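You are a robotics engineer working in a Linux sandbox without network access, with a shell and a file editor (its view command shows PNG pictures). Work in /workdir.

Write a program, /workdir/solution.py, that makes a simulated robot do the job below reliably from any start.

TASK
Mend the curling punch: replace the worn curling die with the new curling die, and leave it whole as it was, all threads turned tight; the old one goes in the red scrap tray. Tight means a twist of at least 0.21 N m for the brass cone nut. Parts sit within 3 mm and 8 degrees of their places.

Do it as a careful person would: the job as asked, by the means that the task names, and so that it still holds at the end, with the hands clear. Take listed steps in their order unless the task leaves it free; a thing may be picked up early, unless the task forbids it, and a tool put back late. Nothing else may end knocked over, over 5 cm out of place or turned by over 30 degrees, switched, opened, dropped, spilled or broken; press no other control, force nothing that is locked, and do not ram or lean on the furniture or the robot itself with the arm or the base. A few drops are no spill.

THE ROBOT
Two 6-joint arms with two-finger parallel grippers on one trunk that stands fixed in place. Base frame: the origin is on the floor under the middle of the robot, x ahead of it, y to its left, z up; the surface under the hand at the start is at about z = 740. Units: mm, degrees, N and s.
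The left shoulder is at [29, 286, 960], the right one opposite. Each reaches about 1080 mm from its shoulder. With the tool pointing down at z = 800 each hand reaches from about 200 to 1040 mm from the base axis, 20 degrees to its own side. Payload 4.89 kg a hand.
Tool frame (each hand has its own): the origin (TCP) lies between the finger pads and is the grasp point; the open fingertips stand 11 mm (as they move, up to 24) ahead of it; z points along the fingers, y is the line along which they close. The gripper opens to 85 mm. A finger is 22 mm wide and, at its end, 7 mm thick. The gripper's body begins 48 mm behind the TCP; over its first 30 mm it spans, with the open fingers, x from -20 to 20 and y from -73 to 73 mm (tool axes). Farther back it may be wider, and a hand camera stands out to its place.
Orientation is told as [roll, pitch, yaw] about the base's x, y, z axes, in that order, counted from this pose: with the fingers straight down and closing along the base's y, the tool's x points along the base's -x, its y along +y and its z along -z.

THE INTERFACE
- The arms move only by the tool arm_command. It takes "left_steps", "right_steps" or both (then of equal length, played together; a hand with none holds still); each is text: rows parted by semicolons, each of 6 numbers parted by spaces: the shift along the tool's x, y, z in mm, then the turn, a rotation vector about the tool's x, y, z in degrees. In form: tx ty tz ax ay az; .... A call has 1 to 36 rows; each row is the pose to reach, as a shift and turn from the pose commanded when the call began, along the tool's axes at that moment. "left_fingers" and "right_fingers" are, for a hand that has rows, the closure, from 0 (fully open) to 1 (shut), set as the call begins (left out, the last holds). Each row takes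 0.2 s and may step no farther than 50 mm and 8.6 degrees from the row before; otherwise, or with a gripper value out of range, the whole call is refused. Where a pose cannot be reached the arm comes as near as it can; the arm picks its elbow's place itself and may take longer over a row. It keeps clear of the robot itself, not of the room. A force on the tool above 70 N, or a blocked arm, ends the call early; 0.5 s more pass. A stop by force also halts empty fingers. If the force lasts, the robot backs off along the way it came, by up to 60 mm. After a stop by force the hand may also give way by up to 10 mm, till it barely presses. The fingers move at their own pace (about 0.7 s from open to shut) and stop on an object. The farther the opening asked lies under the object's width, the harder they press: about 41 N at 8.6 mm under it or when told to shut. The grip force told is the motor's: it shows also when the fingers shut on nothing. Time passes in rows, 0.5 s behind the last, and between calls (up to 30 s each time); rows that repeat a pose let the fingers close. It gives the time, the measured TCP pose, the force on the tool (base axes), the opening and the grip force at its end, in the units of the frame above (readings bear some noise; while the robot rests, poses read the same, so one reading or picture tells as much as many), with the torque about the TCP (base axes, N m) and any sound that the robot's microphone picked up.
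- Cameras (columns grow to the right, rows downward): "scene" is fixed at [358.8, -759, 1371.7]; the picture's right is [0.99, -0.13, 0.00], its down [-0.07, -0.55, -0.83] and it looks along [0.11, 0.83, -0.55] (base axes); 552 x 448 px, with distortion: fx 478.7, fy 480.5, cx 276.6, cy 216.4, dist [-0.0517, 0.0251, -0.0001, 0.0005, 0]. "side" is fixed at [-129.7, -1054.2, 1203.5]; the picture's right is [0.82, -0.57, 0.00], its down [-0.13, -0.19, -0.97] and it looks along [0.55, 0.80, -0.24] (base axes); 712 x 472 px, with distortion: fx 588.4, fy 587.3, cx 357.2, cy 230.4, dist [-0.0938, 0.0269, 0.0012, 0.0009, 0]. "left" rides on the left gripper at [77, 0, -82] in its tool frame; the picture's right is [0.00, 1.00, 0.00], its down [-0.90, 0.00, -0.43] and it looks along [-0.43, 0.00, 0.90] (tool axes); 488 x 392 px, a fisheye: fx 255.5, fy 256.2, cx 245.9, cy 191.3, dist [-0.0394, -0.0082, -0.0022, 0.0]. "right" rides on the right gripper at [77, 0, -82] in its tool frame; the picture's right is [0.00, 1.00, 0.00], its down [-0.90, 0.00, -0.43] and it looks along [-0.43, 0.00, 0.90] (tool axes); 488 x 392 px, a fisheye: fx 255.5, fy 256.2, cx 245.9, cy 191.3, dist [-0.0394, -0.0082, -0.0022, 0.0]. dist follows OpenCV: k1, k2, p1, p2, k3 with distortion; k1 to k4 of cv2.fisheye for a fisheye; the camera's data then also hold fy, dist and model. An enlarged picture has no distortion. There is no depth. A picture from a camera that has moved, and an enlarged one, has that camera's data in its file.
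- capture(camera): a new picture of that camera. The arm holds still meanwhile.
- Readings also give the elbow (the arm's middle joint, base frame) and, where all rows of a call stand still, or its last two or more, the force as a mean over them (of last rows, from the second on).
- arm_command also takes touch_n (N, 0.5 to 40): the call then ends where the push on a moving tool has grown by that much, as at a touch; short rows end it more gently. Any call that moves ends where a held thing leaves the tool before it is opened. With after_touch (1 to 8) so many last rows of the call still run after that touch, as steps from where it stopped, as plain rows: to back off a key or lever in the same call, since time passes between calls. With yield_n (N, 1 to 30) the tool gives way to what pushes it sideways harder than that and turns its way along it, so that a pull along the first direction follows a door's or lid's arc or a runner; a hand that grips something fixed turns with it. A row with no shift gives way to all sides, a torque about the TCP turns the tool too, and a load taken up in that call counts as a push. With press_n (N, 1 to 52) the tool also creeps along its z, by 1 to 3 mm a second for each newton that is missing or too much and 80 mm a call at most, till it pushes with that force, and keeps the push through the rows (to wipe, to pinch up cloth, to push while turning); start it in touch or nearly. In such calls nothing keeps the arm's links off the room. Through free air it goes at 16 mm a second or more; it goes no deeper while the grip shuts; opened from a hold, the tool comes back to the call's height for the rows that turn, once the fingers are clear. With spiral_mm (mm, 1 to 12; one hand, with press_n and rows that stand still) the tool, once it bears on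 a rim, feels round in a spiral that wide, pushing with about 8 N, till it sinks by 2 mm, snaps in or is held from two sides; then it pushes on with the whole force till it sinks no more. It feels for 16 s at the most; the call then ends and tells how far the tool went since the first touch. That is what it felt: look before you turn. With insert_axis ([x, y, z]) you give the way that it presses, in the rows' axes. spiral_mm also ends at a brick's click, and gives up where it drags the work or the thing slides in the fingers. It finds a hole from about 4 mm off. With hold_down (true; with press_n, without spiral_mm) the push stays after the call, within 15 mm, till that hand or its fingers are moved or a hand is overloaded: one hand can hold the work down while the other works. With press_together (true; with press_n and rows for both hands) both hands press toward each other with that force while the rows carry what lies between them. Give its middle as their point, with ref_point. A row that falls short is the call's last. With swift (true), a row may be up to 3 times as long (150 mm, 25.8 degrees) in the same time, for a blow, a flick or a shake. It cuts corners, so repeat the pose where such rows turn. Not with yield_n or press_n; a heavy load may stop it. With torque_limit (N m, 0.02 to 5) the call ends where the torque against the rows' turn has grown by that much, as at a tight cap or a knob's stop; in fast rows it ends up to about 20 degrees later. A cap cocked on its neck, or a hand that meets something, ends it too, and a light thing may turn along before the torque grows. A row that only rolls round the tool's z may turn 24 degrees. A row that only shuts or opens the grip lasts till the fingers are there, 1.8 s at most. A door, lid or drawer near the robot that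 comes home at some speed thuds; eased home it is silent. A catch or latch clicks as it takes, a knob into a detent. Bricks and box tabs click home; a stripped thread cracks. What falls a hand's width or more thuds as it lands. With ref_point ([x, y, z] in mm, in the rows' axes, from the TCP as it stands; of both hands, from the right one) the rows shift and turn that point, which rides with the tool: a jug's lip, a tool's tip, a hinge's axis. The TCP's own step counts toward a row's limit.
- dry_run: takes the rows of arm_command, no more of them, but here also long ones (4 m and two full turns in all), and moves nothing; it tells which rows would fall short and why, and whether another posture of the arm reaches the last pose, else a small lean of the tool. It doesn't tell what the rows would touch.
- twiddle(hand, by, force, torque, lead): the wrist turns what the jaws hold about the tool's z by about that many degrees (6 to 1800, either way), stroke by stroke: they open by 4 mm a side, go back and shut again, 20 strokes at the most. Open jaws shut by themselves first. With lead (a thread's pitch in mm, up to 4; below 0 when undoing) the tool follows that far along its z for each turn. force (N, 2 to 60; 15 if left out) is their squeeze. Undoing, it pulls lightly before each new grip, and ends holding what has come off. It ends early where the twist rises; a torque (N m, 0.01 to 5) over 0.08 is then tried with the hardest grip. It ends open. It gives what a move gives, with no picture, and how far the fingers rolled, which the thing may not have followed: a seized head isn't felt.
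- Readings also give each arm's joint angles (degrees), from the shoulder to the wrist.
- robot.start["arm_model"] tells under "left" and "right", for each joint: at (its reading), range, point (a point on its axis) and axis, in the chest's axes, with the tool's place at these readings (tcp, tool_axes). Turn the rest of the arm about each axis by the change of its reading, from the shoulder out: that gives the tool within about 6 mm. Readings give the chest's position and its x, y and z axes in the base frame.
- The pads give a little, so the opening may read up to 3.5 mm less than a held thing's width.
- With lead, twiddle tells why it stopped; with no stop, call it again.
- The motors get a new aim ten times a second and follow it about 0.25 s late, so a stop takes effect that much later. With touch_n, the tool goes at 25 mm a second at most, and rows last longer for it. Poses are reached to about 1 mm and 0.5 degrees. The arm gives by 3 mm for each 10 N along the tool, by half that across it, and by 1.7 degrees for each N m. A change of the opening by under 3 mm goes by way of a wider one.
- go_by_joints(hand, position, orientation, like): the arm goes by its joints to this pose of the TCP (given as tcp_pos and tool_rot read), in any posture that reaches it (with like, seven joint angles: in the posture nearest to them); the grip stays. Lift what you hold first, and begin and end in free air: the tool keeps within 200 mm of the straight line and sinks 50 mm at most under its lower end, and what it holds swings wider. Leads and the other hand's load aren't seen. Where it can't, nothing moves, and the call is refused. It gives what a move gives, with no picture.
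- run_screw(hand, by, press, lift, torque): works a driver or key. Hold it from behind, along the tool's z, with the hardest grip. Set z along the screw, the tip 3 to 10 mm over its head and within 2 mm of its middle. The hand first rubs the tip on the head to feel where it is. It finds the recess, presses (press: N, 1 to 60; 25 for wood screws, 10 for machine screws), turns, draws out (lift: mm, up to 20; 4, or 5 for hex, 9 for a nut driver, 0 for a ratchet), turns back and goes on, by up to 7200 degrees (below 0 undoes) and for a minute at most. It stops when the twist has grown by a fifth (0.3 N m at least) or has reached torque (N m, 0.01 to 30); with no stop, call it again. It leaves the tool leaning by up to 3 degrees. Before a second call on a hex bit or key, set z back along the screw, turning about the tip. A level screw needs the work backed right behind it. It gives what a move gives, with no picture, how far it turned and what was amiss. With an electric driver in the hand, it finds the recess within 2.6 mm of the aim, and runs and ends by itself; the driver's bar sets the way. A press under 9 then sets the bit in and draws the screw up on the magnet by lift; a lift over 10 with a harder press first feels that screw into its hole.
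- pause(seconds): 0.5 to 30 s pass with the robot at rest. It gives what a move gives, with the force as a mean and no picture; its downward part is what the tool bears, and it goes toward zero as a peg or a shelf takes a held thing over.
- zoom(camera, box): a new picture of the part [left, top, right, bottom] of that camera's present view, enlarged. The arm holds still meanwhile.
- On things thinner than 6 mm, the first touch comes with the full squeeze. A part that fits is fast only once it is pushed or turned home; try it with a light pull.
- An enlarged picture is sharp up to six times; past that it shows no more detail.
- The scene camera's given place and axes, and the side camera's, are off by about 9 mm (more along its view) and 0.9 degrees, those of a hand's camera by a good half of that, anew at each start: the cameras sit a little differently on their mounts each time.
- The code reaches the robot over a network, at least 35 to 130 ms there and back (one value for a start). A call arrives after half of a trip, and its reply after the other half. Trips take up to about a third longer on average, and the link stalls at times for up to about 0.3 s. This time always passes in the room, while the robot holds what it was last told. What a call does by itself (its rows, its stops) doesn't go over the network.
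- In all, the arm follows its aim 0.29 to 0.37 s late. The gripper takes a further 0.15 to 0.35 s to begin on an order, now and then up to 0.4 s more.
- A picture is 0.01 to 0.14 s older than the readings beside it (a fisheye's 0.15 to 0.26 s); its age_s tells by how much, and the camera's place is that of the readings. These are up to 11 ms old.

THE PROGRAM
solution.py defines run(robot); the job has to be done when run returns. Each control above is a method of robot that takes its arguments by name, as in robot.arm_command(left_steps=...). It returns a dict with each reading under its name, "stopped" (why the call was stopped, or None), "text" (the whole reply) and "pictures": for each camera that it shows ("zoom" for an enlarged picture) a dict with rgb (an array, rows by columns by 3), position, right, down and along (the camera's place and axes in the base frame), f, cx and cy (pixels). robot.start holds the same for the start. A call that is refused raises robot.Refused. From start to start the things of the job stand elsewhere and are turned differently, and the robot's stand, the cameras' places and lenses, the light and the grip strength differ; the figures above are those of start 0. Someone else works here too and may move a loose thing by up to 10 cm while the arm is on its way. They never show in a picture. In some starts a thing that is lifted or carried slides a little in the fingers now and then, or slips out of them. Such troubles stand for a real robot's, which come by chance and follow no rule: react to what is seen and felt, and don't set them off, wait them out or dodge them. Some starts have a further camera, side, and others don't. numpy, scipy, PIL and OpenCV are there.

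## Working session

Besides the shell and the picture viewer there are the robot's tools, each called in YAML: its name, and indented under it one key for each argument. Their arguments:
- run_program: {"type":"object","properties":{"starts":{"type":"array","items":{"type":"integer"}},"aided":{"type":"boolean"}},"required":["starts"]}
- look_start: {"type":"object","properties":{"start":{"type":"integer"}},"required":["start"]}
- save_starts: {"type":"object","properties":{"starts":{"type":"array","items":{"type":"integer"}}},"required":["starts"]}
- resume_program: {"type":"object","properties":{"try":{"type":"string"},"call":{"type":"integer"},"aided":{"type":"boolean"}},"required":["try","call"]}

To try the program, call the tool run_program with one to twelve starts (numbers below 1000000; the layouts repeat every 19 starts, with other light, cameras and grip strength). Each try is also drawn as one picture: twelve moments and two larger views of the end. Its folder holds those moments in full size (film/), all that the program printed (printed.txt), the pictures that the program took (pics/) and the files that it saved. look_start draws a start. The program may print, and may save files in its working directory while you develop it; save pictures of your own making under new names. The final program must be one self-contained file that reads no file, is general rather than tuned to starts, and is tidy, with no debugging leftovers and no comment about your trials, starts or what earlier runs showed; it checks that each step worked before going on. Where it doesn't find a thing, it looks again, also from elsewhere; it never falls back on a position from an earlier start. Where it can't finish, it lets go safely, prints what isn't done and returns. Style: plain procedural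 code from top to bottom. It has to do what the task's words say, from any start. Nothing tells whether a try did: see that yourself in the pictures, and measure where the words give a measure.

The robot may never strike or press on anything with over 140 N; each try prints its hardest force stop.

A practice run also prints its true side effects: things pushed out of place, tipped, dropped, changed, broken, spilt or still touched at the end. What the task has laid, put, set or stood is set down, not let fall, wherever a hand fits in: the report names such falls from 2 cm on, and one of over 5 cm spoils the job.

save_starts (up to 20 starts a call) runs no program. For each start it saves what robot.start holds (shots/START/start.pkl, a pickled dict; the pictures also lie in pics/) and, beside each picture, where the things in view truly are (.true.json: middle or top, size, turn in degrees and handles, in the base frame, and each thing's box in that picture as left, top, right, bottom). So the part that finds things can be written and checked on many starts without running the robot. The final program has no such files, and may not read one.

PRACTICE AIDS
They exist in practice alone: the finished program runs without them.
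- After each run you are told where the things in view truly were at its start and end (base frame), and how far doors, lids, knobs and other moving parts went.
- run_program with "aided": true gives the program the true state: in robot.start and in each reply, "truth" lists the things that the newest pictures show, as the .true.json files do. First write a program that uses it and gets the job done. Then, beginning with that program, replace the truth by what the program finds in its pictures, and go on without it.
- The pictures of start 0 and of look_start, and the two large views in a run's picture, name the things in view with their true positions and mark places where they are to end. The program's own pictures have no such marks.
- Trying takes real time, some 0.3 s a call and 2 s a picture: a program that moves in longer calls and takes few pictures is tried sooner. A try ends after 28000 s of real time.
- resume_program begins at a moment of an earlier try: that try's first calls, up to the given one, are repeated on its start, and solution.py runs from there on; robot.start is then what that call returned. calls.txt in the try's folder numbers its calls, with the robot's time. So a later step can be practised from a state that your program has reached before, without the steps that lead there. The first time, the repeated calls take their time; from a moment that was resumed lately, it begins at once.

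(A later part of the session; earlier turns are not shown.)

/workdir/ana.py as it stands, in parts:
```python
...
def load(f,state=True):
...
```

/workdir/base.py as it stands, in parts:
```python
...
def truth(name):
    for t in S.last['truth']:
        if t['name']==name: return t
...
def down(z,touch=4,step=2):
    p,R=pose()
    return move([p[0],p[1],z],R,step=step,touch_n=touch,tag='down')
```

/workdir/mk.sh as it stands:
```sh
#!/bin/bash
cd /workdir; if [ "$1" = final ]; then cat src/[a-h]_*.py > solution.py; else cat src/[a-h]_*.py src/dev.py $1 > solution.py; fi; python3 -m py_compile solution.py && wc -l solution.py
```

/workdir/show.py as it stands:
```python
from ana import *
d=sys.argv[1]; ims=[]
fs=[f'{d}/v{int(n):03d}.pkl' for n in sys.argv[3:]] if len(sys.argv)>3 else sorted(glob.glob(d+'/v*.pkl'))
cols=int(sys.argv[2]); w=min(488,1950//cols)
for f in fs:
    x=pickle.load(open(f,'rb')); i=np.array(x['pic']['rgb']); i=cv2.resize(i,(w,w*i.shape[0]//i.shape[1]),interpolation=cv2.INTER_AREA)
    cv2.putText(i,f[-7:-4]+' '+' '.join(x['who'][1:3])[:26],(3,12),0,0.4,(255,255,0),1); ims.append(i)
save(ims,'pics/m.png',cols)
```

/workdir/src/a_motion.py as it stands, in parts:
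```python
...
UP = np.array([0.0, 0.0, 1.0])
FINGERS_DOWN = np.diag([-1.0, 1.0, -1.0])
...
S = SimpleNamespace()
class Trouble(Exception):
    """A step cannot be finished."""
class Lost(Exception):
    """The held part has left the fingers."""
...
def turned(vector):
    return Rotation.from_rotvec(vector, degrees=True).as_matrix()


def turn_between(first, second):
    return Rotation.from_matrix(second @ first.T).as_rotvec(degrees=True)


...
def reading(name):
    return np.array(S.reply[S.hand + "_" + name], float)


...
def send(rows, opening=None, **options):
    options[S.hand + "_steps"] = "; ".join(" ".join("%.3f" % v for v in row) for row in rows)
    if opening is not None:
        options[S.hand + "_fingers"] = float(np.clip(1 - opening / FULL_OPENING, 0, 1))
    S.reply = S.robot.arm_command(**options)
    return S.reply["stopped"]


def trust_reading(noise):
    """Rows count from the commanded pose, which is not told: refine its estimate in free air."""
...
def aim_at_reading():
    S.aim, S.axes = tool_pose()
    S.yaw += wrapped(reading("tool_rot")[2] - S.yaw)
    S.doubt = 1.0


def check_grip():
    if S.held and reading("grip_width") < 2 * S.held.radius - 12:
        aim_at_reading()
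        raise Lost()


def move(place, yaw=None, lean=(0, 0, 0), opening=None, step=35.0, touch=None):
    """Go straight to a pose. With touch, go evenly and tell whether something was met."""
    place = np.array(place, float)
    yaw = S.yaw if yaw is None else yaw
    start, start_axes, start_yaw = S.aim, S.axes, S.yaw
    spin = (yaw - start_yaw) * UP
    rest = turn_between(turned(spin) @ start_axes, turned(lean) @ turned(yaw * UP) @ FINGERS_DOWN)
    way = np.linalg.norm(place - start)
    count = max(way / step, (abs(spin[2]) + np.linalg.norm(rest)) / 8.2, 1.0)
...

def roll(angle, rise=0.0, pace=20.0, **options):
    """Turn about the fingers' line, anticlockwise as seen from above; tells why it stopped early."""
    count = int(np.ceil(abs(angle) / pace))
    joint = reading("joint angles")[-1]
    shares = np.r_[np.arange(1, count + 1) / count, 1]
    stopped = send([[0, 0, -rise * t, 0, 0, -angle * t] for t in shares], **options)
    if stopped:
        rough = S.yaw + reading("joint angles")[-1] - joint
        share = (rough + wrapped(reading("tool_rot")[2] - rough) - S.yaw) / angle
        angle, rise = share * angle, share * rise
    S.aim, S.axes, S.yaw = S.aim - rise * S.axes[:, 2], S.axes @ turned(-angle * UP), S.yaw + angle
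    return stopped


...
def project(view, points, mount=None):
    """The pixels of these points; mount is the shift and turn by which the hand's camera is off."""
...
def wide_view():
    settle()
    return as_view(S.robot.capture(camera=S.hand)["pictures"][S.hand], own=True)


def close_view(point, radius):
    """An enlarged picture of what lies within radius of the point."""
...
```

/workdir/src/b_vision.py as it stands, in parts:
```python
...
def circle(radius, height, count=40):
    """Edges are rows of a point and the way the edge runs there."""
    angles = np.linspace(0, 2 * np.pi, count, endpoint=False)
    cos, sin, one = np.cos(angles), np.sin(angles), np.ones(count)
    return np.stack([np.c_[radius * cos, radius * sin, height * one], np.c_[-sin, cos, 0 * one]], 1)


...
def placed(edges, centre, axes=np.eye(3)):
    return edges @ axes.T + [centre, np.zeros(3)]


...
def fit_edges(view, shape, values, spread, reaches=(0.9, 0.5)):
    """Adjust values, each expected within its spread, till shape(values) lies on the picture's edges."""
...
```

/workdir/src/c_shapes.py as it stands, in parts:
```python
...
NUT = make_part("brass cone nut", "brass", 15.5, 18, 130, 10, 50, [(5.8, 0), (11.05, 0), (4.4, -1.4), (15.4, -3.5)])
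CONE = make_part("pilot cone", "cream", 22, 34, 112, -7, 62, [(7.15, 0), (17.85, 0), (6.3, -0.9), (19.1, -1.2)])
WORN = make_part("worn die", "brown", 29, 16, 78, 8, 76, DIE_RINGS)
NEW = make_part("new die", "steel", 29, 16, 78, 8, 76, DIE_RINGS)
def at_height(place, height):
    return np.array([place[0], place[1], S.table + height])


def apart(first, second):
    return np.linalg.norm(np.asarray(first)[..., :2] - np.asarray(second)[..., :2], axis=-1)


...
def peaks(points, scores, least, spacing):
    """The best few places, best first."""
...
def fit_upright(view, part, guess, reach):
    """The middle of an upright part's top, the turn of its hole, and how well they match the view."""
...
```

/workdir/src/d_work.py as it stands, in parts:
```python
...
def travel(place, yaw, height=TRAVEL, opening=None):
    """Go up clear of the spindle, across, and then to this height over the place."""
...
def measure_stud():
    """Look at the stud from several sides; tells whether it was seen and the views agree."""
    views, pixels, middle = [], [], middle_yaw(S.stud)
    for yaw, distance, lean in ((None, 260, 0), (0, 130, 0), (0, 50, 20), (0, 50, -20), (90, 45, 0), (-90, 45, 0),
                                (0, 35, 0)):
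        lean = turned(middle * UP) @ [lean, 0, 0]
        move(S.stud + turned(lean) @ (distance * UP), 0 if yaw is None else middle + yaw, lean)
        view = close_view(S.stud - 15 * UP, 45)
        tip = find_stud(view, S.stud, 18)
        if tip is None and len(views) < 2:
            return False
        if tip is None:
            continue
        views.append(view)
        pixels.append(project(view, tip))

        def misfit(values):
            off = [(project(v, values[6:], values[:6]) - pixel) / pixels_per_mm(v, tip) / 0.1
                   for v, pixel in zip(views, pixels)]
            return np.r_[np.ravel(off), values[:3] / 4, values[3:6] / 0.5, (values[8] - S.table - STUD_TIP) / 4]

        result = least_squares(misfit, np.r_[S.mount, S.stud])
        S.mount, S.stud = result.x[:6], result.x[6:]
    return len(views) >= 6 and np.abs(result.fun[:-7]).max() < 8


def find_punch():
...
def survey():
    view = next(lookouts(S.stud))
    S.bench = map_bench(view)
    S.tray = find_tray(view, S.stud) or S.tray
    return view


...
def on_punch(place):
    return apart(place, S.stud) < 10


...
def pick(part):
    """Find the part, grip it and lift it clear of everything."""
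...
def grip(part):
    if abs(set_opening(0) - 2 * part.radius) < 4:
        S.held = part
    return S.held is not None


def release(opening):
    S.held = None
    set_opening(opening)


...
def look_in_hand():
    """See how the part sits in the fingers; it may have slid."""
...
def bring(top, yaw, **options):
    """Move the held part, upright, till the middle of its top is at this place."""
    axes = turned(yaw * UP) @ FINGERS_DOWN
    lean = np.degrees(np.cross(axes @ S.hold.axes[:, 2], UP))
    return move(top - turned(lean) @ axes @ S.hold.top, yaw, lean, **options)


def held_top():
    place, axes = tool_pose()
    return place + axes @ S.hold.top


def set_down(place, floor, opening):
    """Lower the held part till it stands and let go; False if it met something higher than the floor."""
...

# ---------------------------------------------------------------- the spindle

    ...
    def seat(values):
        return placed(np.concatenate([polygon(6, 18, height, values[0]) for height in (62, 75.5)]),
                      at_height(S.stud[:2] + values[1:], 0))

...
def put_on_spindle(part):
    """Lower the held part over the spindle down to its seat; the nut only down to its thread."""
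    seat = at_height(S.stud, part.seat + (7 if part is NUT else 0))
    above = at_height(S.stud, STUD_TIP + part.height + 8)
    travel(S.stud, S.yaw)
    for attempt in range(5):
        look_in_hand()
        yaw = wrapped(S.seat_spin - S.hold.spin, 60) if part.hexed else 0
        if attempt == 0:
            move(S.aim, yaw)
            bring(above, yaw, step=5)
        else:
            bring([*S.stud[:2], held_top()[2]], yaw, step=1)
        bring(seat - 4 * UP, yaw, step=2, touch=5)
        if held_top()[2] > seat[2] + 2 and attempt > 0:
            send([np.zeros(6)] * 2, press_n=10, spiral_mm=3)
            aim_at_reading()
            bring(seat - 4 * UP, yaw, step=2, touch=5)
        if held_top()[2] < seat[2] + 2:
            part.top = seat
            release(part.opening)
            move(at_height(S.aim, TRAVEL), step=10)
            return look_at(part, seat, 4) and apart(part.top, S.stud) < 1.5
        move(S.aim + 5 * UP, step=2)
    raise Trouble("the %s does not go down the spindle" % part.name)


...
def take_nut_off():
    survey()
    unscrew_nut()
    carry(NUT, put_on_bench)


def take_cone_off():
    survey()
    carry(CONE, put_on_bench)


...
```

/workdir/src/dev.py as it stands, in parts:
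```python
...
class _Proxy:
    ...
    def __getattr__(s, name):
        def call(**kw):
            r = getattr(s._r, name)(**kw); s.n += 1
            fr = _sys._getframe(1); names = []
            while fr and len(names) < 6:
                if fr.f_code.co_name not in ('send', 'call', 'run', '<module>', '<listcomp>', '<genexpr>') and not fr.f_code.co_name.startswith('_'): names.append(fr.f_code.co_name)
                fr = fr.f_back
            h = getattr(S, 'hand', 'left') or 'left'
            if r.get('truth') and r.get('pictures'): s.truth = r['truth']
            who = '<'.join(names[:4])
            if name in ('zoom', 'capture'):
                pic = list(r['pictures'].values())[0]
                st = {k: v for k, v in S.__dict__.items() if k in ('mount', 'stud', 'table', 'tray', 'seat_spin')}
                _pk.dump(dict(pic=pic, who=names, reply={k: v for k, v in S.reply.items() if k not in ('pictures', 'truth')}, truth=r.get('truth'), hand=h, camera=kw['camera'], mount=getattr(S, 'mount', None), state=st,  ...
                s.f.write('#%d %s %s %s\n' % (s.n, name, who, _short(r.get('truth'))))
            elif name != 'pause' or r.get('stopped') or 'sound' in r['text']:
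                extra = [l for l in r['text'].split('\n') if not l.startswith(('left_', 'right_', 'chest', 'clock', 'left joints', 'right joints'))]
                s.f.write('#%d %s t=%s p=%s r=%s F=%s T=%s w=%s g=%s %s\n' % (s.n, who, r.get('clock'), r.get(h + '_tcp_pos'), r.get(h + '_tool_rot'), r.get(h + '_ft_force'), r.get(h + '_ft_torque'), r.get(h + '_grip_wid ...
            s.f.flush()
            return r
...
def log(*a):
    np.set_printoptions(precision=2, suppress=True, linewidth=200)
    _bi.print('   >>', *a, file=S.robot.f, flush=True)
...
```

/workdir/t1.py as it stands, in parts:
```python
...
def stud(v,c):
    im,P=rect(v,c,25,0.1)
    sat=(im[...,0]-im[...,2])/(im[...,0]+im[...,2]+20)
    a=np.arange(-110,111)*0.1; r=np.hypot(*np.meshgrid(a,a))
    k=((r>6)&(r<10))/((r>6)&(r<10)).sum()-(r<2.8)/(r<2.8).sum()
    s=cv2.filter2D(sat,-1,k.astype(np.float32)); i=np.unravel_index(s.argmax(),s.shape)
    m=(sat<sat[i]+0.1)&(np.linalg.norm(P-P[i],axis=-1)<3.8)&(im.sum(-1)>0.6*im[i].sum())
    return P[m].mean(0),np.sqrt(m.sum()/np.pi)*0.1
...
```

```bash
cd /workdir; python3 - <<'E'
s=open('src/a_motion.py').read()
old=s[s.index('def move('):s.index('def roll(')]
new='''def tool_axes(yaw, lean=(0, 0, 0)):
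    return turned(lean) @ turned(yaw * UP) @ FINGERS_DOWN


def row_to(place, axes):
    return np.r_[S.axes.T @ (place - S.aim), S.axes.T @ turn_between(S.axes, axes)]


def move(place, yaw=None, lean=(0, 0, 0), opening=None, step=35.0, touch=None, pivot=(0, 0, 0)):
    """Take a point of the tool straight to a place. With touch, go evenly and tell whether something was met."""
    yaw = S.yaw if yaw is None else yaw
    start, start_axes, start_yaw = S.aim + S.axes @ pivot, S.axes, S.yaw
    shift, spin = np.array(place, float) - start, (yaw - start_yaw) * UP
    rest = turn_between(turned(spin) @ start_axes, tool_axes(yaw, lean))
    count = max(np.linalg.norm(shift) / step, (abs(spin[2]) + np.linalg.norm(rest)) / 8.2, 1.0)
    if touch:
        shares = np.linspace(0, 1, int(np.ceil(count)) + 1)[1:]
    else:
        pace = np.r_[0.5, np.ones(int(np.ceil(max(count - 1.2, 0)))), 0.5, 0.2]
        shares = np.cumsum(pace) / pace.sum()
    per_call = 20 if abs(spin[2]) > 160 else 36
    for first in range(0, len(shares), per_call):
        batch = shares[first:first + per_call]
        turns = [turned(t * rest) @ turned(t * spin) @ start_axes for t in batch]
        poses = [(start + t * shift - axes @ pivot, axes) for t, axes in zip(batch, turns)]
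        stopped = send([row_to(*pose) for pose in poses], opening, **({"touch_n": touch} if touch else {}))
        (S.aim, S.axes), S.yaw = poses[-1], start_yaw + spin[2] * batch[-1]
        if stopped and "as was asked" in stopped:
            line = shift / max(np.linalg.norm(shift), 1e-6)
            S.aim = S.aim + line * (line @ (reading("tcp_pos") - S.aim))
            check_grip()
            return True
        if stopped or np.linalg.norm(reading("tcp_pos") - S.aim) > 12:
            S.reply = S.robot.pause(seconds=1)
            aim_at_reading()
            check_grip()
            raise Trouble("a move was cut short (%s)" % (stopped or "out of reach"))
        check_grip()
    if not touch:
        trust_reading(1.0)
    return False


def within_reach(poses):
    """Whether the arm can go through these poses from where it is."""
    rows = "; ".join(" ".join("%.3f" % v for v in row_to(*pose)) for pose in poses)
    return S.robot.dry_run(**{S.hand + "_steps": rows})


'''
s=s.replace(old,new)
open('src/a_motion.py','w').write(s)

s=open('src/d_work.py').read()
old=s[s.index('    for yaw, distance, lean in'):s.index('        view = close_view(S.stud - 15 * UP, 45)')]
new='''    for yaw, lean, offset in ((-middle, 0, [0, 0, 260]), (0, 0, [0, 0, 130]), (0, 20, [0, 0, 50]), (0, -20, [0, 0, 50]),
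                              (70, 0, [25, -75, 50]), (0, 0, [85, 0, 50]), (-70, 0, [25, 75, 50]), (0, 0, [0, 0, 35])):
        move(S.stud, middle + yaw, turned(middle * UP) @ [lean, 0, 0], pivot=offset, step=25)
'''
s=s.replace(old,new).replace('len(views) >= 6','len(views) >= 7')
s=s.replace('''    axes = turned(yaw * UP) @ FINGERS_DOWN
    lean = np.degrees(np.cross(axes @ S.hold.axes[:, 2], UP))
    return move(top - turned(lean) @ axes @ S.hold.top, yaw, lean, **options)''','''    return move(top, yaw, np.degrees(np.cross(tool_axes(yaw) @ S.hold.axes[:, 2], UP)), pivot=S.hold.top, **options)''')
s=s.replace("if held_top()[2] > seat[2] + 2 and attempt > 0:","if held_top()[2] > seat[2] + 2:")
s=s.replace('''# ---------------------------------------------------------------- the spindle''','''# ---------------------------------------------------------------- turning a fallen part over

TILTS = (-35, 55)


def fingertip(opening):
    """How far the fingertips stand ahead of the TCP."""
    return np.sqrt(57.15 ** 2 - (opening / 2 - 4.9) ** 2) - 32


def tilt_lean(yaw, tilt):
    """The lean about the fingers' closing line; above zero it lifts the camera's side."""
    return tool_axes(yaw)[:, 1] * tilt


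def quarter_turn(part, spot, heights, tilts):
    """Grip the part at one tilt and stand it down at the other; heights: of its middle, before and after."""
    downs = [np.array([-np.sin(t), 0, np.cos(t)]) for t in np.radians(tilts)]
    middle = fingertip(2 * part.radius) * UP + sum(
        down * max(11 * abs(down[0]) + 2 - height, -8) for down, height in zip(downs, heights))
    first, second = (tilt_lean(S.yaw, tilt) for tilt in tilts)
    move(at_height(spot, heights[0] + 8), lean=first, pivot=middle, step=5)
    move(at_height(spot, heights[0]), lean=first, pivot=middle, step=2, touch=5)
    if not grip(part):
        raise Lost()
    clear = at_height(spot, np.hypot(*heights) + 6)
    move(clear, lean=first, pivot=middle, step=5)
    move(clear, lean=second, pivot=middle)
    move(at_height(spot, heights[1] - 6), lean=second, pivot=middle, step=1.5, touch=4)
    release(2 * part.radius + 10)


# ---------------------------------------------------------------- the spindle''')
open('src/d_work.py','w').write(s)
s=open('src/dev.py').read()
s=s.replace("            elif name != 'pause'","            elif name == 'dry_run': s.f.write('#%d dry %s %s\\n' % (s.n, who, {k: v for k, v in r.items() if k not in ('truth', 'pictures')}))\n            elif name != 'pause'")
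s=s.replace("' '.join(extra)[:260]","' '.join(extra).replace('the force on the tool changed by as much as was asked', 'TOUCH').split('; the commanded')[0][:200]")
open('src/dev.py','w').write(s)
E
cat > src/x_tip.py <<'E'

def _pics(part, spot, h):
    move([*S.aim[:2], S.aim[2] + 45], lean=turn_between(tool_axes(S.yaw), S.axes))
    y = S.yaw
    for yaw, z in ((y, 85), (0, 85), (-70, 85), (-130, 172), (0, 390)):
        move(at_height(spot, z), yaw)
        close_view(at_height(spot, h), part.radius + 25) if z < 300 else wide_view()
    move(at_height(spot, 85), y)
def _run(robot):
    S.robot, S.reply, S.rested = robot, robot.start, None
    S.hand, S.held, S.tray, S.table, S.mount = None, None, None, 740.0, np.zeros(6)
    NEW.top = None
    find_punch(); take_nut_off(); take_cone_off()
    for part in (NEW, CONE, NUT):
        survey(); pick(part)
        pts = S.bench.points; sc = np.minimum(S.bench.room, 100) * (pts[..., 1] > S.stud[1] + 100) * (pts[..., 0] > 300) - 0.1 * apart(pts, S.stud)
        spot = peaks(pts, sc, 0, 60)[0]; yaw = 90
        log('spot', spot)
        travel(spot, yaw); look_in_hand(); set_down(spot, 0, part.opening)
        for y in (-180, -135, -90, -45, 0, 45, 90, 135):
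            within_reach([(at_height(spot, 60), tool_axes(45)), (at_height(spot, 60), tool_axes(y / 2 + 22)), (at_height(spot, 60), tool_axes(y))] + [(at_height(spot, 25), tool_axes(y, tilt_lean(y, t))) for t in (-35, 10, 55)])
        hs = [part.height / 2, part.radius]
        for k in range(4):
            quarter_turn(part, spot, hs, TILTS)
            hs = hs[::-1]
            if k < 2: _pics(part, spot, hs[0])
        _pics(part, spot, hs[0]); part.top = at_height(spot, part.height)
E
./mk.sh src/x_tip.py
```

```text
1066 solution.py
```

run_program:
  starts: [2,1]
  aided: true

```text
start 2: the program ran to its end; ended at 483 s after 286 calls; force stops 0; side effects: curl pilot is still touched; picture: runs/014_start2/film.png
truly, at the start (base frame, mm): new curling die middle [313.0, 177.0, 748.0], turned 102.0 degrees; nylon pilot cone middle [385.0, 60.0, 835.0], turned -90.0 degrees; brass cone nut middle [385.0, 60.0, 861.0], turned -90.0 degrees; worn curling die middle [385.0, 60.0, 810.0], turned -90.0 degrees; red scrap tray top [418.0, -40.0, 744.0], turned -106.0 degrees; curling punch leaflet middle [635.0, 153.0, 873.0], turned -98.0 degrees; brass ejector middle [537.0, 445.0, 774.0], turned -90.0 degrees; brass ejector middle [595.0, 445.0, 774.0], turned -90.0 degrees; brass ejector middle [479.0, 445.0, 774.0], turned -90.0 degrees; five-cup stack middle [600.0, -330.0, 773.0], turned -140.0 degrees; brass ejector middle [653.0, 445.0, 774.0], turned -90.0 degrees; red scrap tray middle [418.0, -40.0, 751.0], turned -106.0 degrees; five-cup stack middle [705.0, -320.0, 773.0], turned -90.0 degrees; brass ejector middle [711.0, 445.0, 774.0], turned -90.0 degrees; nylon cup mould middle [495.0, 528.0, 764.0], turned -90.0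 degrees; five-cup stack middle [570.0, -425.0, 773.0], turned -70.0 degrees
truly, at the end (base frame, mm): new curling die middle [385.0, 292.0, 748.0], turned -173.0 degrees; nylon pilot cone middle [309.0, 186.0, 775.0], turned -41.0 degrees; brass cone nut middle [422.0, 175.0, 749.0], turned 46.0 degrees; worn curling die middle [385.0, 60.0, 810.0], turned -90.0 degrees; red scrap tray top [418.0, -40.0, 744.0], turned -106.0 degrees; red scrap tray middle [418.0, -40.0, 751.0], turned -106.0 degrees; brass ejector middle [479.0, 445.0, 774.0], turned -90.0 degrees; curling punch leaflet middle [635.0, 153.0, 873.0], turned -98.0 degrees; brass ejector middle [537.0, 445.0, 774.0], turned -90.0 degrees; five-cup stack middle [570.0, -425.0, 773.0], turned -70.0 degrees; brass ejector middle [595.0, 445.0, 774.0], turned -90.0 degrees; nylon cup mould middle [495.0, 528.0, 764.0], turned -90.0 degrees; five-cup stack middle [600.0, -330.0, 773.0], turned -140.0 degrees; brass ejector middle [653.0, 445.0, 774.0], turned -90.0 degrees; five-cup stack middle [675.0, -415.0, 773.0], turned -15.0 degrees; nylon cup mould middle [592.0, 528.0, 764.0], turned -90.0 degrees
Traceback (most recent call last):
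  File "solution.py", line 1037, in run
    try: _run(_Proxy(robot))
         ~~~~^^^^^^^^^^^^^^^
  File "solution.py", line 1063, in _run
    quarter_turn(part, spot, hs, TILTS)
    ~~~~~~~~~~~~^^^^^^^^^^^^^^^^^^^^^^^
  File "solution.py", line 808, in quarter_turn
    move(at_height(spot, heights[1] - 6), lean=second, pivot=middle, step=1.5, touch=4)
    ~~~~^^^^^^^^^^^^^^^^^^^^^^^^^^^^^^^^^^^^^^^^^^^^^^^^^^^^^^^^^^^^^^^^^^^^^^^^^^^^^^^
  File "solution.py", line 130, in move
    raise Trouble("a move was cut short (%s)" % (stopped or "out of reach"))
<run_path>.Trouble: a move was cut short (out of reach)
robot time 482.8 real 519

start 1: the program ran to its end; ended at 430 s after 240 calls; force stops 0; side effects: none; picture: runs/014_start1/film.png
truly, at the start (base frame, mm): new curling die middle [413.0, 49.0, 748.0], turned -65.0 degrees; nylon pilot cone middle [385.0, -90.0, 835.0], turned -90.0 degrees; brass cone nut middle [385.0, -90.0, 861.0], turned -90.0 degrees; worn curling die middle [385.0, -90.0, 810.0], turned -90.0 degrees; red scrap tray top [383.0, -218.0, 744.0], turned -75.0 degrees; curling punch leaflet middle [650.0, -49.0, 873.0], turned -98.0 degrees; brass ejector middle [537.0, 295.0, 774.0], turned -90.0 degrees; brass ejector middle [595.0, 295.0, 774.0], turned -90.0 degrees; brass ejector middle [479.0, 295.0, 774.0], turned -90.0 degrees; brass ejector middle [653.0, 295.0, 774.0], turned -90.0 degrees; five-cup stack middle [600.0, -480.0, 773.0], turned -140.0 degrees; brass ejector middle [711.0, 295.0, 774.0], turned -90.0 degrees; five-cup stack middle [705.0, -470.0, 773.0], turned -90.0 degrees; five-cup stack middle [570.0, -575.0, 773.0], turned -70.0 degrees; nylon cup mould middle [592.0, 378.0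, 764.0], turned -90.0 degrees; nylon cup mould middle [495.0, 378.0, 764.0], turned -90.0 degrees
truly, at the end (base frame, mm): new curling die middle [318.0, 137.0, 748.0], turned 27.0 degrees; nylon pilot cone middle [260.0, -102.0, 757.0], turned -90.0 degrees; brass cone nut middle [301.0, 19.0, 749.0], turned -29.0 degrees; worn curling die middle [385.0, -90.0, 810.0], turned -90.0 degrees; red scrap tray top [383.0, -218.0, 744.0], turned -75.0 degrees; nylon cup mould middle [495.0, 475.0, 764.0], turned -90.0 degrees; curling punch leaflet middle [650.0, -49.0, 873.0], turned -98.0 degrees; nylon cup mould middle [495.0, 378.0, 764.0], turned -90.0 degrees; nylon cup mould middle [592.0, 475.0, 764.0], turned -90.0 degrees; red scrap tray middle [383.0, -218.0, 751.0], turned -75.0 degrees; brass ejector middle [479.0, 295.0, 774.0], turned -90.0 degrees; brass ejector middle [537.0, 295.0, 774.0], turned -90.0 degrees; nylon cup mould middle [592.0, 378.0, 764.0], turned -90.0 degrees; brass ejector middle [595.0, 295.0, 774.0], turned -90.0 degrees; nylon cup mould middle [689.0, 475.0, 764.0], turned -90.0 degrees
Traceback (most recent call last):
  File "solution.py", line 1037, in run
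    try: _run(_Proxy(robot))
         ~~~~^^^^^^^^^^^^^^^
  File "solution.py", line 1054, in _run
    survey(); pick(part)
    ~~~~~~^^
  File "solution.py", line 604, in survey
    view = next(lookouts(S.stud))
  File "solution.py", line 599, in lookouts
    travel(around[:2] + shift, yaw, LOOKOUT)
    ~~~~~~^^^^^^^^^^^^^^^^^^^^^^^^^^^^^^^^^^
  File "solution.py", line 534, in travel
    move(at_height(place, height), yaw, opening=opening)
    ~~~~^^^^^^^^^^^^^^^^^^^^^^^^^^^^^^^^^^^^^^^^^^^^^^^^
  File "solution.py", line 130, in move
    raise Trouble("a move was cut short (%s)" % (stopped or "out of reach"))
<run_path>.Trouble: a move was cut short (out of reach)
robot time 429.5 real 464
```

```bash
cd /workdir; grep -E '>> (measure_stud|fit_held|spot)' runs/014_start[12]/log.txt | cut -c1-200; grep -E 'dry' runs/014_start2/log.txt | head -8 | cut -c1-420;  grep -E 'dry' runs/014_start1/log.txt | head -8 | cut -c1-330; tail -7 runs/014_start2/log.txt | cut -c1-250; tail -5 runs/014_start1/log.txt | cut -c1-250; python3 show.py runs/014_start2 7 $(grep '_pics\|<module\|zoom close_view n\|capture wide_view n' runs/014_start2/log.txt | grep -o '^#[0-9]*' | tr -d '#')
```

```text
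runs/014_start1/log.txt:   >> measure_stud True [[384.96, -89.61, 869.13], [0.58, 0.74, -6.11, -0.01, -0.1, -0.22]]
runs/014_start1/log.txt:   >> fit_held brass cone nut top=[-0.18, 0.2, 7.76] axes=[-3.82, 0.37] spin=0.00 match=0.57 
runs/014_start1/log.txt:   >> fit_held pilot cone top=[-1.88, 0.21, -6.07] axes=[0.16, 0.13] spin=0.00 match=0.72 
runs/014_start1/log.txt:   >> spot [316.96 138.39 740.63]
runs/014_start1/log.txt:   >> fit_held new die top=[-1.58, 0.24, 8.72] axes=[-0.08, -0.02] spin=25.43 match=0.94 
runs/014_start2/log.txt:   >> measure_stud True [[384.79, 59.81, 868.62], [-6.96, -1.72, 8.07, -0.23, 0.14, -0.15]]
runs/014_start2/log.txt:   >> fit_held brass cone nut top=[-3.14, 0.1, 11.86] axes=[6.4, -0.01] spin=0.00 match=0.55 
runs/014_start2/log.txt:   >> fit_held pilot cone top=[-0.37, -0.17, -4.66] axes=[-0.07, -0.2] spin=0.00 match=0.72 
runs/014_start2/log.txt:   >> spot [384.79 291.81 740.12]
runs/014_start2/log.txt:   >> fit_held new die top=[-0.02, -0.1, 9.81] axes=[-0.15, -0.32] spin=12.13 match=0.92 
runs/014_start2/log.txt:   >> spot [308.79 187.81 740.12]
runs/014_start2/log.txt:   >> fit_held pilot cone top=[-1.03, 0.07, -5.78] axes=[0.31, 0.15] spin=0.00 match=0.79 
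#150 dry within_reach {'stopped': None, 'text': 'left hand would fall short: row 3, 4, 5, 6 (row 3: joint 6 at its end (1 is at the shoulder); short by 2.0 mm and 3.0 degrees; no clear posture reaches the last pose from here; it does with the tool turned by [9.0, 0.0, 12.0] degrees about the base axes)', 'left hand would fall short': 'row 3, 4, 5, 6 (row 3: joint 6 at its end (1 is at the shoulder); short by 2.0 mm a
#151 dry within_reach {'stopped': None, 'text': 'left hand would fall short: row 3, 4, 5, 6 (row 3: joint 6 at its end (1 is at the shoulder); short by 2.0 mm and 48.0 degrees; another posture of the arm reaches the last pose)', 'left hand would fall short': 'row 3, 4, 5, 6 (row 3: joint 6 at its end (1 is at the shoulder); short by 2.0 mm and 48.0 degrees; another posture of the arm reaches the last pose)'}
#152 dry within_reach {'stopped': None, 'text': 'left hand would fall short: row 3, 4, 5, 6 (row 3: joint 6 at its end (1 is at the shoulder); short by 2.0 mm and 93.0 degrees; another posture of the arm reaches the last pose)', 'left hand would fall short': 'row 3, 4, 5, 6 (row 3: joint 6 at its end (1 is at the shoulder); short by 2.0 mm and 93.0 degrees; another posture of the arm reaches the last pose)'}
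#153 dry within_reach {'stopped': None, 'text': "left hand would fall short: row 4, 5 (row 4: the arm would meet the robot's body; short by 16.0 mm and 19.0 degrees; another posture of the arm reaches the last pose)", 'left hand would fall short': "row 4, 5 (row 4: the arm would meet the robot's body; short by 16.0 mm and 19.0 degrees; another posture of the arm reaches the last pose)"}
#154 dry within_reach {'stopped': None, 'text': "left hand would fall short: row 4, 5 (row 4: the arm would meet the robot's body; short by 16.0 mm and 18.0 degrees; another posture of the arm reaches the last pose)", 'left hand would fall short': "row 4, 5 (row 4: the arm would meet the robot's body; short by 16.0 mm and 18.0 degrees; another posture of the arm reaches the last pose)"}
#155 dry within_reach {'stopped': None, 'text': 'every row is in reach', 'every row is in reach': ''}
#156 dry within_reach {'stopped': None, 'text': 'every row is in reach', 'every row is in reach': ''}
#157 dry within_reach {'stopped': None, 'text': "left hand would fall short: row 6 (row 6: the arm would meet the robot's body; short by 0.0 mm and 38.0 degrees; another posture of the arm reaches the last pose)", 'left hand would fall short': "row 6 (row 6: the arm would meet the robot's body; short by 0.0 mm and 38.0 degrees; another posture of the arm reaches the last pose)"}
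#151 dry within_reach {'stopped': None, 'text': 'every row is in reach', 'every row is in reach': ''}
#152 dry within_reach {'stopped': None, 'text': "right hand would fall short: row 6 (row 6: the arm would meet the robot's body; short by 0.0 mm and 9.0 degrees; no clear posture reaches the last pose from here; it does with the tool turned by [6.0, 6.0, 12.0] degrees about the base axes)", 'right hand would fall short': "row 6 
#153 dry within_reach {'stopped': None, 'text': 'right hand would fall short: row 5 (row 5: the arm would meet the other arm; short by 0.0 mm and 313.0 degrees; another posture of the arm reaches the last pose)', 'right hand would fall short': 'row 5 (row 5: the arm would meet the other arm; short by 0.0 mm and 313.0 degrees; an
#154 dry within_reach {'stopped': None, 'text': 'right hand would fall short: row 4, 5 (row 4: the arm would meet the other arm; short by 8.0 mm and 8.0 degrees; another posture of the arm reaches the last pose)', 'right hand would fall short': 'row 4, 5 (row 4: the arm would meet the other arm; short by 8.0 mm and 8.0 degrees; 
#155 dry within_reach {'stopped': None, 'text': 'every row is in reach', 'every row is in reach': ''}
#156 dry within_reach {'stopped': None, 'text': 'every row is in reach', 'every row is in reach': ''}
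#157 dry within_reach {'stopped': None, 'text': 'every row is in reach', 'every row is in reach': ''}
#158 dry within_reach {'stopped': None, 'text': 'right hand would fall short: row 6 (row 6: the arm would meet the other arm; short by 0.0 mm and 28.0 degrees; no clear posture reaches the last pose from here; it does with the tool turned by [12.0, -12.0, 25.0] degrees about the base axes)', 'right hand would fall short': 'row 6
#279 dry within_reach {'stopped': None, 'text': "left hand would fall short: row 6 (row 6: the arm would meet the robot's body; short by 0.0 mm and 43.0 degrees; no clear posture reaches the last pose from here; it does with the tool turned by [12.0,
#280 move<quarter_turn t=471.2 p=[308.4, 183.0, 776.1] r=[0.1, -34.8, 89.9] F=[-1.2, -0.2, -1.1] T=[0.01, -0.01, 0.03] w=61.4 g=0.0 
#281 move<quarter_turn t=473.0 p=[308.4, 183.1, 768.3] r=[0.1, -34.8, 89.9] F=[-0.2, -0.2, -0.3] T=[0.02, -0.01, 0.0] w=61.4 g=0.1 
#282 set_opening<grip<quarter_turn t=475.3 p=[309.4, 183.2, 768.2] r=[0.0, -34.8, 89.9] F=[-0.8, 0.0, 0.7] T=[0.03, -0.02, -0.02] w=44.3 g=34.6 
#283 move<quarter_turn t=477.4 p=[308.8, 183.2, 785.1] r=[0.0, -34.8, 89.9] F=[0.0, 0.2, 0.0] T=[0.02, 0.01, -0.03] w=44.3 g=34.6 
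#284 move<quarter_turn t=479.9 p=[308.9, 194.6, 783.8] r=[0.0, 26.1, 89.8] F=[-0.1, -0.3, -0.9] T=[0.01, -0.01, -0.01] w=44.3 g=34.7 left hand out of reach, approached as far as the arm can: row 9 (row 9: the arm would meet the robot's body; short by
#285 move<quarter_turn t=481.2 p=[309.0, 194.6, 783.8] r=[0.0, 26.0, 89.8] F=[0.5, 0.3, -0.6] T=[0.01, 0.01, 0.02] w=44.3 g=34.6 left hand out of reach, approached as far as the arm can: row 3 (row 3: the arm would meet the robot's body; short by 4.0
#234 move t=417.0 p=[322.8, 134.0, 1128.3] r=[0.4, 0.4, 6.5] F=[0.1, -0.1, -0.4] T=[0.01, 0.02, 0.02] w=68.3 g=0.1 
#236 capture wide_view new c 318 137 748 y27 t0 | nylon 260 -102 757 y-90 t0 | brass 301 19 749 y-29 t0 | worn  385 -90 810 y-90 t0
#237 move t=421.6 p=[318.4, 136.5, 822.4] r=[0.4, -0.5, 96.3] F=[-0.8, -0.6, 1.0] T=[-0.01, -0.03, 0.04] w=68.3 g=0.1 
#238 move<travel<lookouts<survey t=424.6 p=[321.9, 134.7, 1128.8] r=[0.5, -0.4, 95.7] F=[0.4, 0.8, -0.2] T=[0.02, -0.01, 0.0] w=68.3 g=0.0 
#239 move<travel<lookouts<survey t=427.9 p=[411.6, -86.5, 1125.9] r=[0.6, 0.4, 5.6] F=[0.1, 0.1, 0.7] T=[-0.01, -0.02, 0.02] w=68.3 g=0.0 
```

View /workdir/pics/m.png

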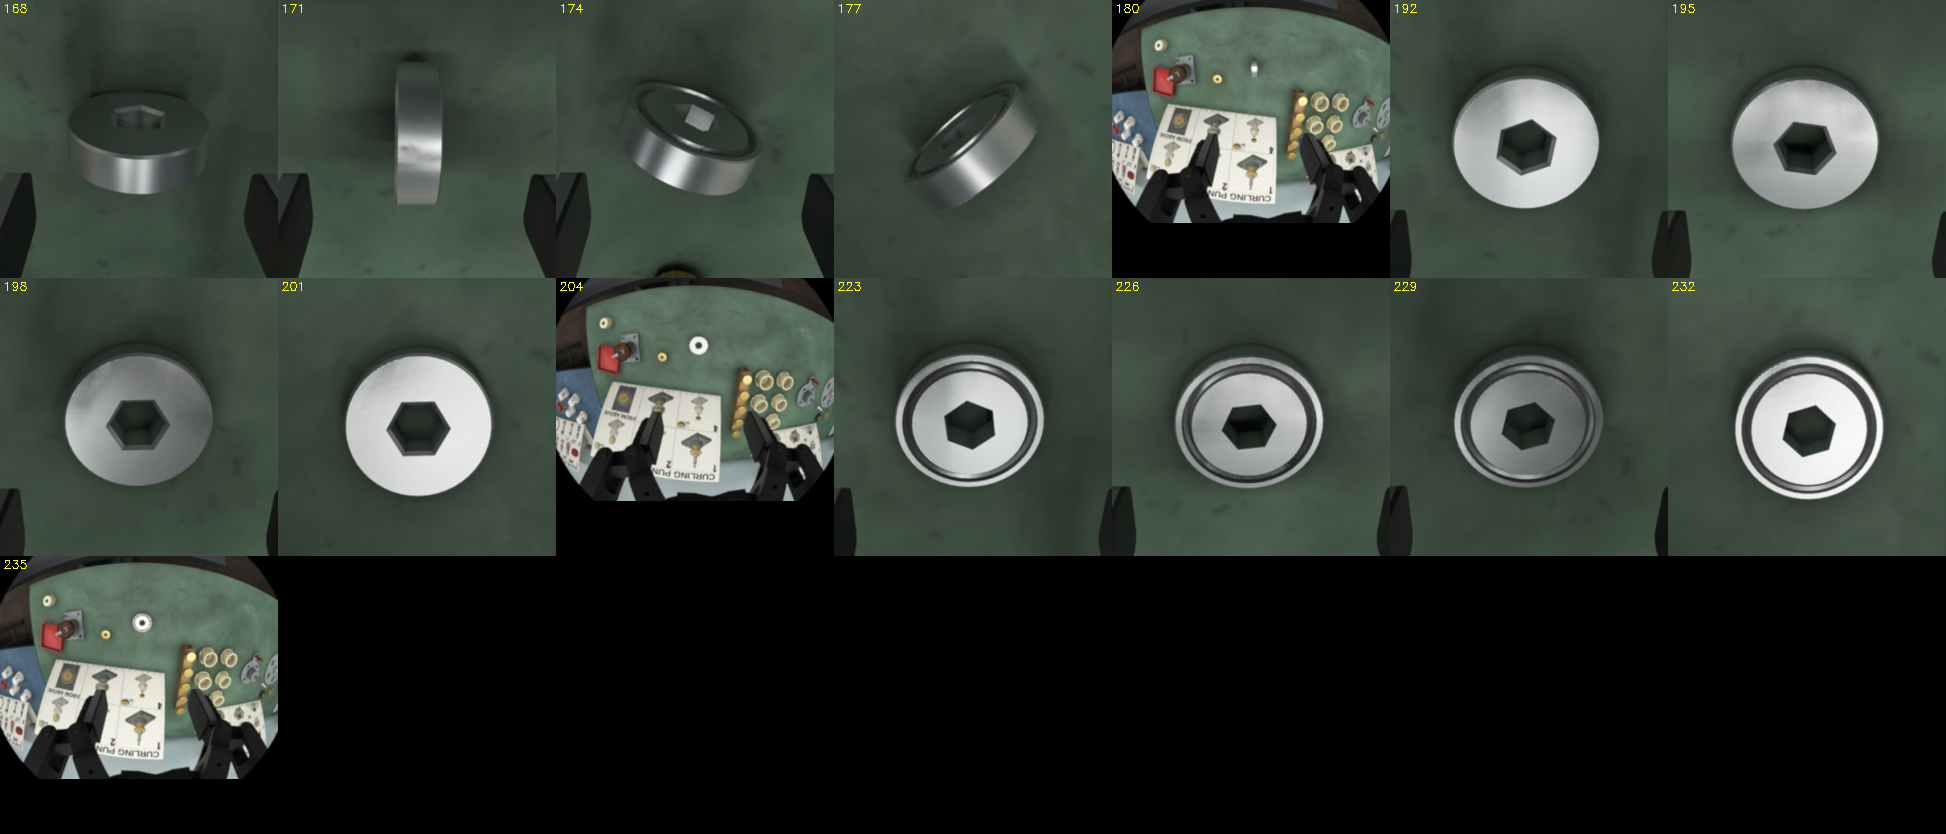

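View /workdir/runs/014_start2/film.png

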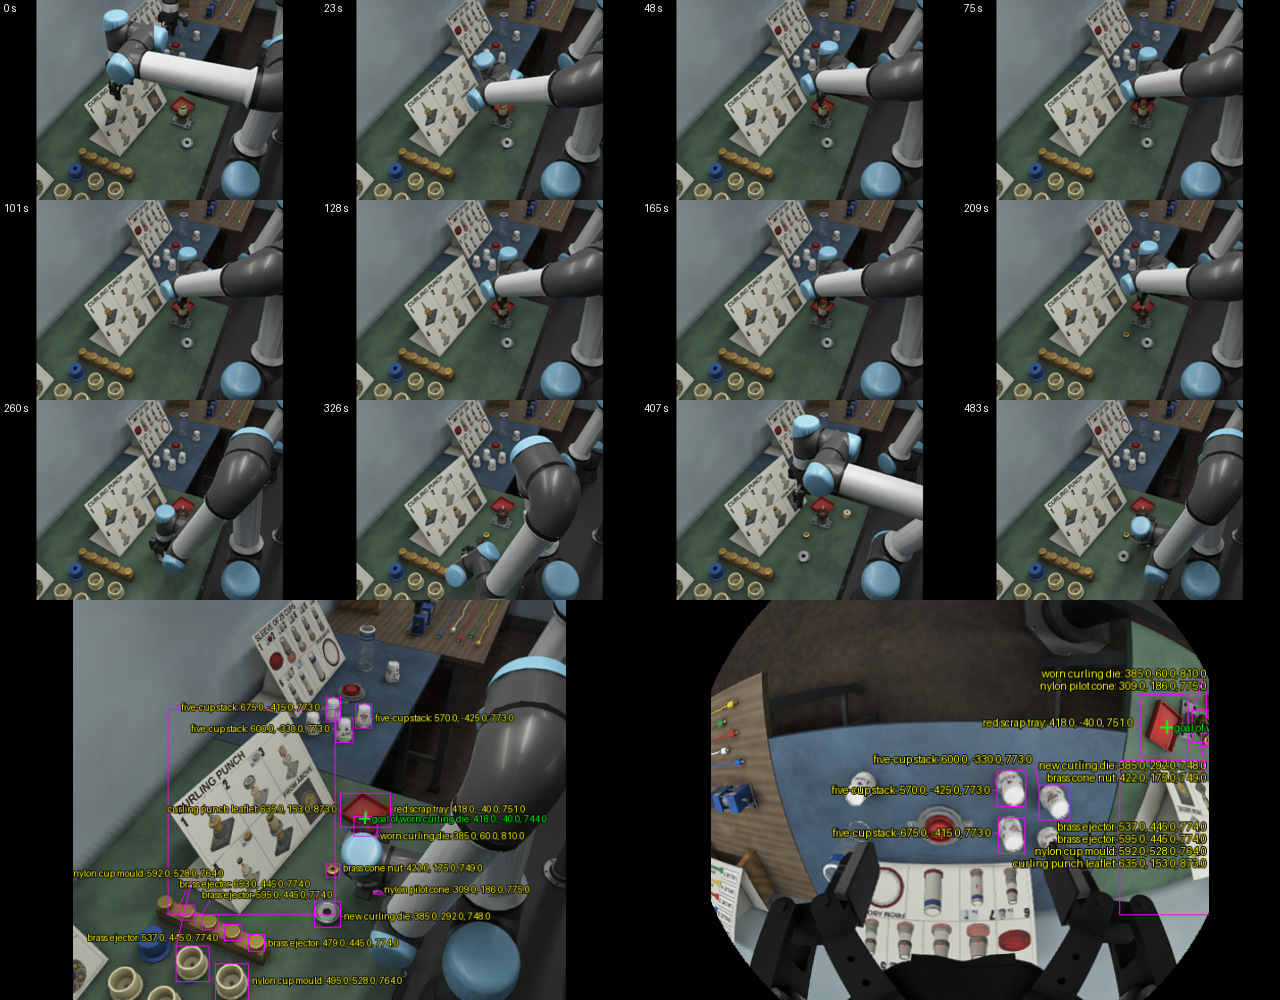

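```bash
cd /workdir; cat > t10.py <<'E'
from ana import *
N={'brass cone nut':NUT,'nylon pilot cone':CONE,'new curling die':NEW,'worn curling die':WORN}
np.set_printoptions(precision=1,suppress=True)
st=pickle.load(open('shots/2/start.pkl','rb'))
for h in ('left','right'):
    m=st['arm_model'][h]; print(h,{k:np.array(m[k]).round(1).tolist() for k in ('at','range','point','axis','tcp')})
np.set_printoptions(precision=2,suppress=True)
for d in sys.argv[1:]:
  for f in sorted(glob.glob(d+'/v*.pkl')):
    v=load(f)
    if 'look_at' in v.who:
        for name,t in v.truth.items():
            if name in N and t['tilt']<3:
                p=N[name]; top=np.array(t['centre'])+[0,0,p.height/2]; u=project(v,top)
                if np.abs(u-244).max()<50 and not (on_punch(top)):
                    r=fit_upright(v,p,top,4); n=len(p.rings)//40; R0=np.linalg.norm(p.rings[::40,0,:2],axis=1); H0=p.rings[::40,0,2]
                    x=fit_edges(v,lambda x:placed(np.concatenate([circle(x[2+i],H0[i]) for i in range(n)]),r.top+[*x[:2],0]),[0,0,*R0],[.5,.5]+[.5]*n)
                    print(f[5:],p.name[:5],'h%d'%(v.tool[0][2]-top[2]),(r.top-top)[:2],x[2:],'%.2f'%r.match)
E
python3 t10.py runs/014_start1 runs/014_start2
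```

```text
left {'at': [-2.8, -2.6, 0.0, 95.5, 92.9, 90.0, -2.8], 'range': [[-170.0, 170.0], [-95.0, 112.0], [0.0, 0.0], [2.0, 164.0], [-66.0, 273.0], [-170.0, 170.0], [-175.0, 175.0]], 'point': [[60.0, 420.0, 0.0], [66.8, 282.2, 0.0], [66.8, 282.2, 0.0], [41.1, 412.1, 424.6], [432.1, 431.2, 404.5], [438.4, 304.4, 404.5], [538.2, 309.2, 304.5]], 'axis': [[0.0, 0.0, -1.0], [-0.0, 1.0, 0.0], [0.0, 0.0, 0.0], [-0.0, 1.0, 0.0], [0.0, -1.0, 0.0], [1.0, 0.0, 0.0], [-0.0, 0.0, 1.0]], 'tcp': [538.3, 309.2, 162.5]}
right {'at': [17.1, 8.1, 0.0, 89.1, 97.2, 90.0, 17.1], 'range': [[-170.0, 170.0], [-95.0, 112.0], [0.0, 0.0], [2.0, 164.0], [-66.0, 273.0], [-170.0, 170.0], [-175.0, 175.0]], 'point': [[60.0, -420.0, 0.0], [19.5, -288.1, 0.0], [19.5, -288.1, 0.0], [115.1, -395.8, 420.8], [486.8, -281.5, 371.5], [449.5, -160.1, 371.5], [545.1, -130.8, 271.5]], 'axis': [[0.0, 0.0, 1.0], [-0.3, 1.0, 0.0], [0.0, 0.0, 0.0], [-0.3, 1.0, 0.0], [0.3, -1.0, 0.0], [-1.0, -0.3, 0.0], [-0.0, 0.0, -1.0]], 'tcp': [545.1, -130.8, 129.4]}
014_start1/v103.pkl brass h52 [ 0.92 -0.07] [ 5.66 11.    4.76 15.33] 0.59
014_start1/v125.pkl pilot h35 [-0.14  0.54] [ 7.15 17.59  6.39 18.98] 0.90
014_start1/v135.pkl new d h157 [-0.15 -0.2 ] [22.29 26.19 28.51] 0.99
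014_start1/v138.pkl new d h55 [0.31 0.01] [22.27 26.23 28.5 ] 0.98
014_start2/v102.pkl brass h53 [ 0.46 -0.4 ] [ 5.71 10.99  4.31 15.44] 0.56
014_start2/v124.pkl pilot h35 [ 0.32 -0.11] [ 7.09 17.52  6.33 18.77] 0.83
014_start2/v134.pkl new d h156 [0.33 0.08] [22.32 26.06 28.52] 0.99
014_start2/v137.pkl new d h52 [ 0.48 -0.2 ] [22.26 26.08 28.45] 0.95
014_start2/v243.pkl pilot h137 [0.17 0.12] [ 7.07 17.53  6.29 18.93] 0.92
014_start2/v253.pkl brass h153 [ 0.45 -0.41] [ 5.76 11.22  4.75 15.68] 0.68
014_start2/v256.pkl pilot h136 [-0.3   0.03] [ 7.07 17.51  6.3  18.95] 0.93
014_start2/v259.pkl pilot h35 [-0.07 -0.03] [ 7.1  17.52  6.33 18.84] 0.89
```

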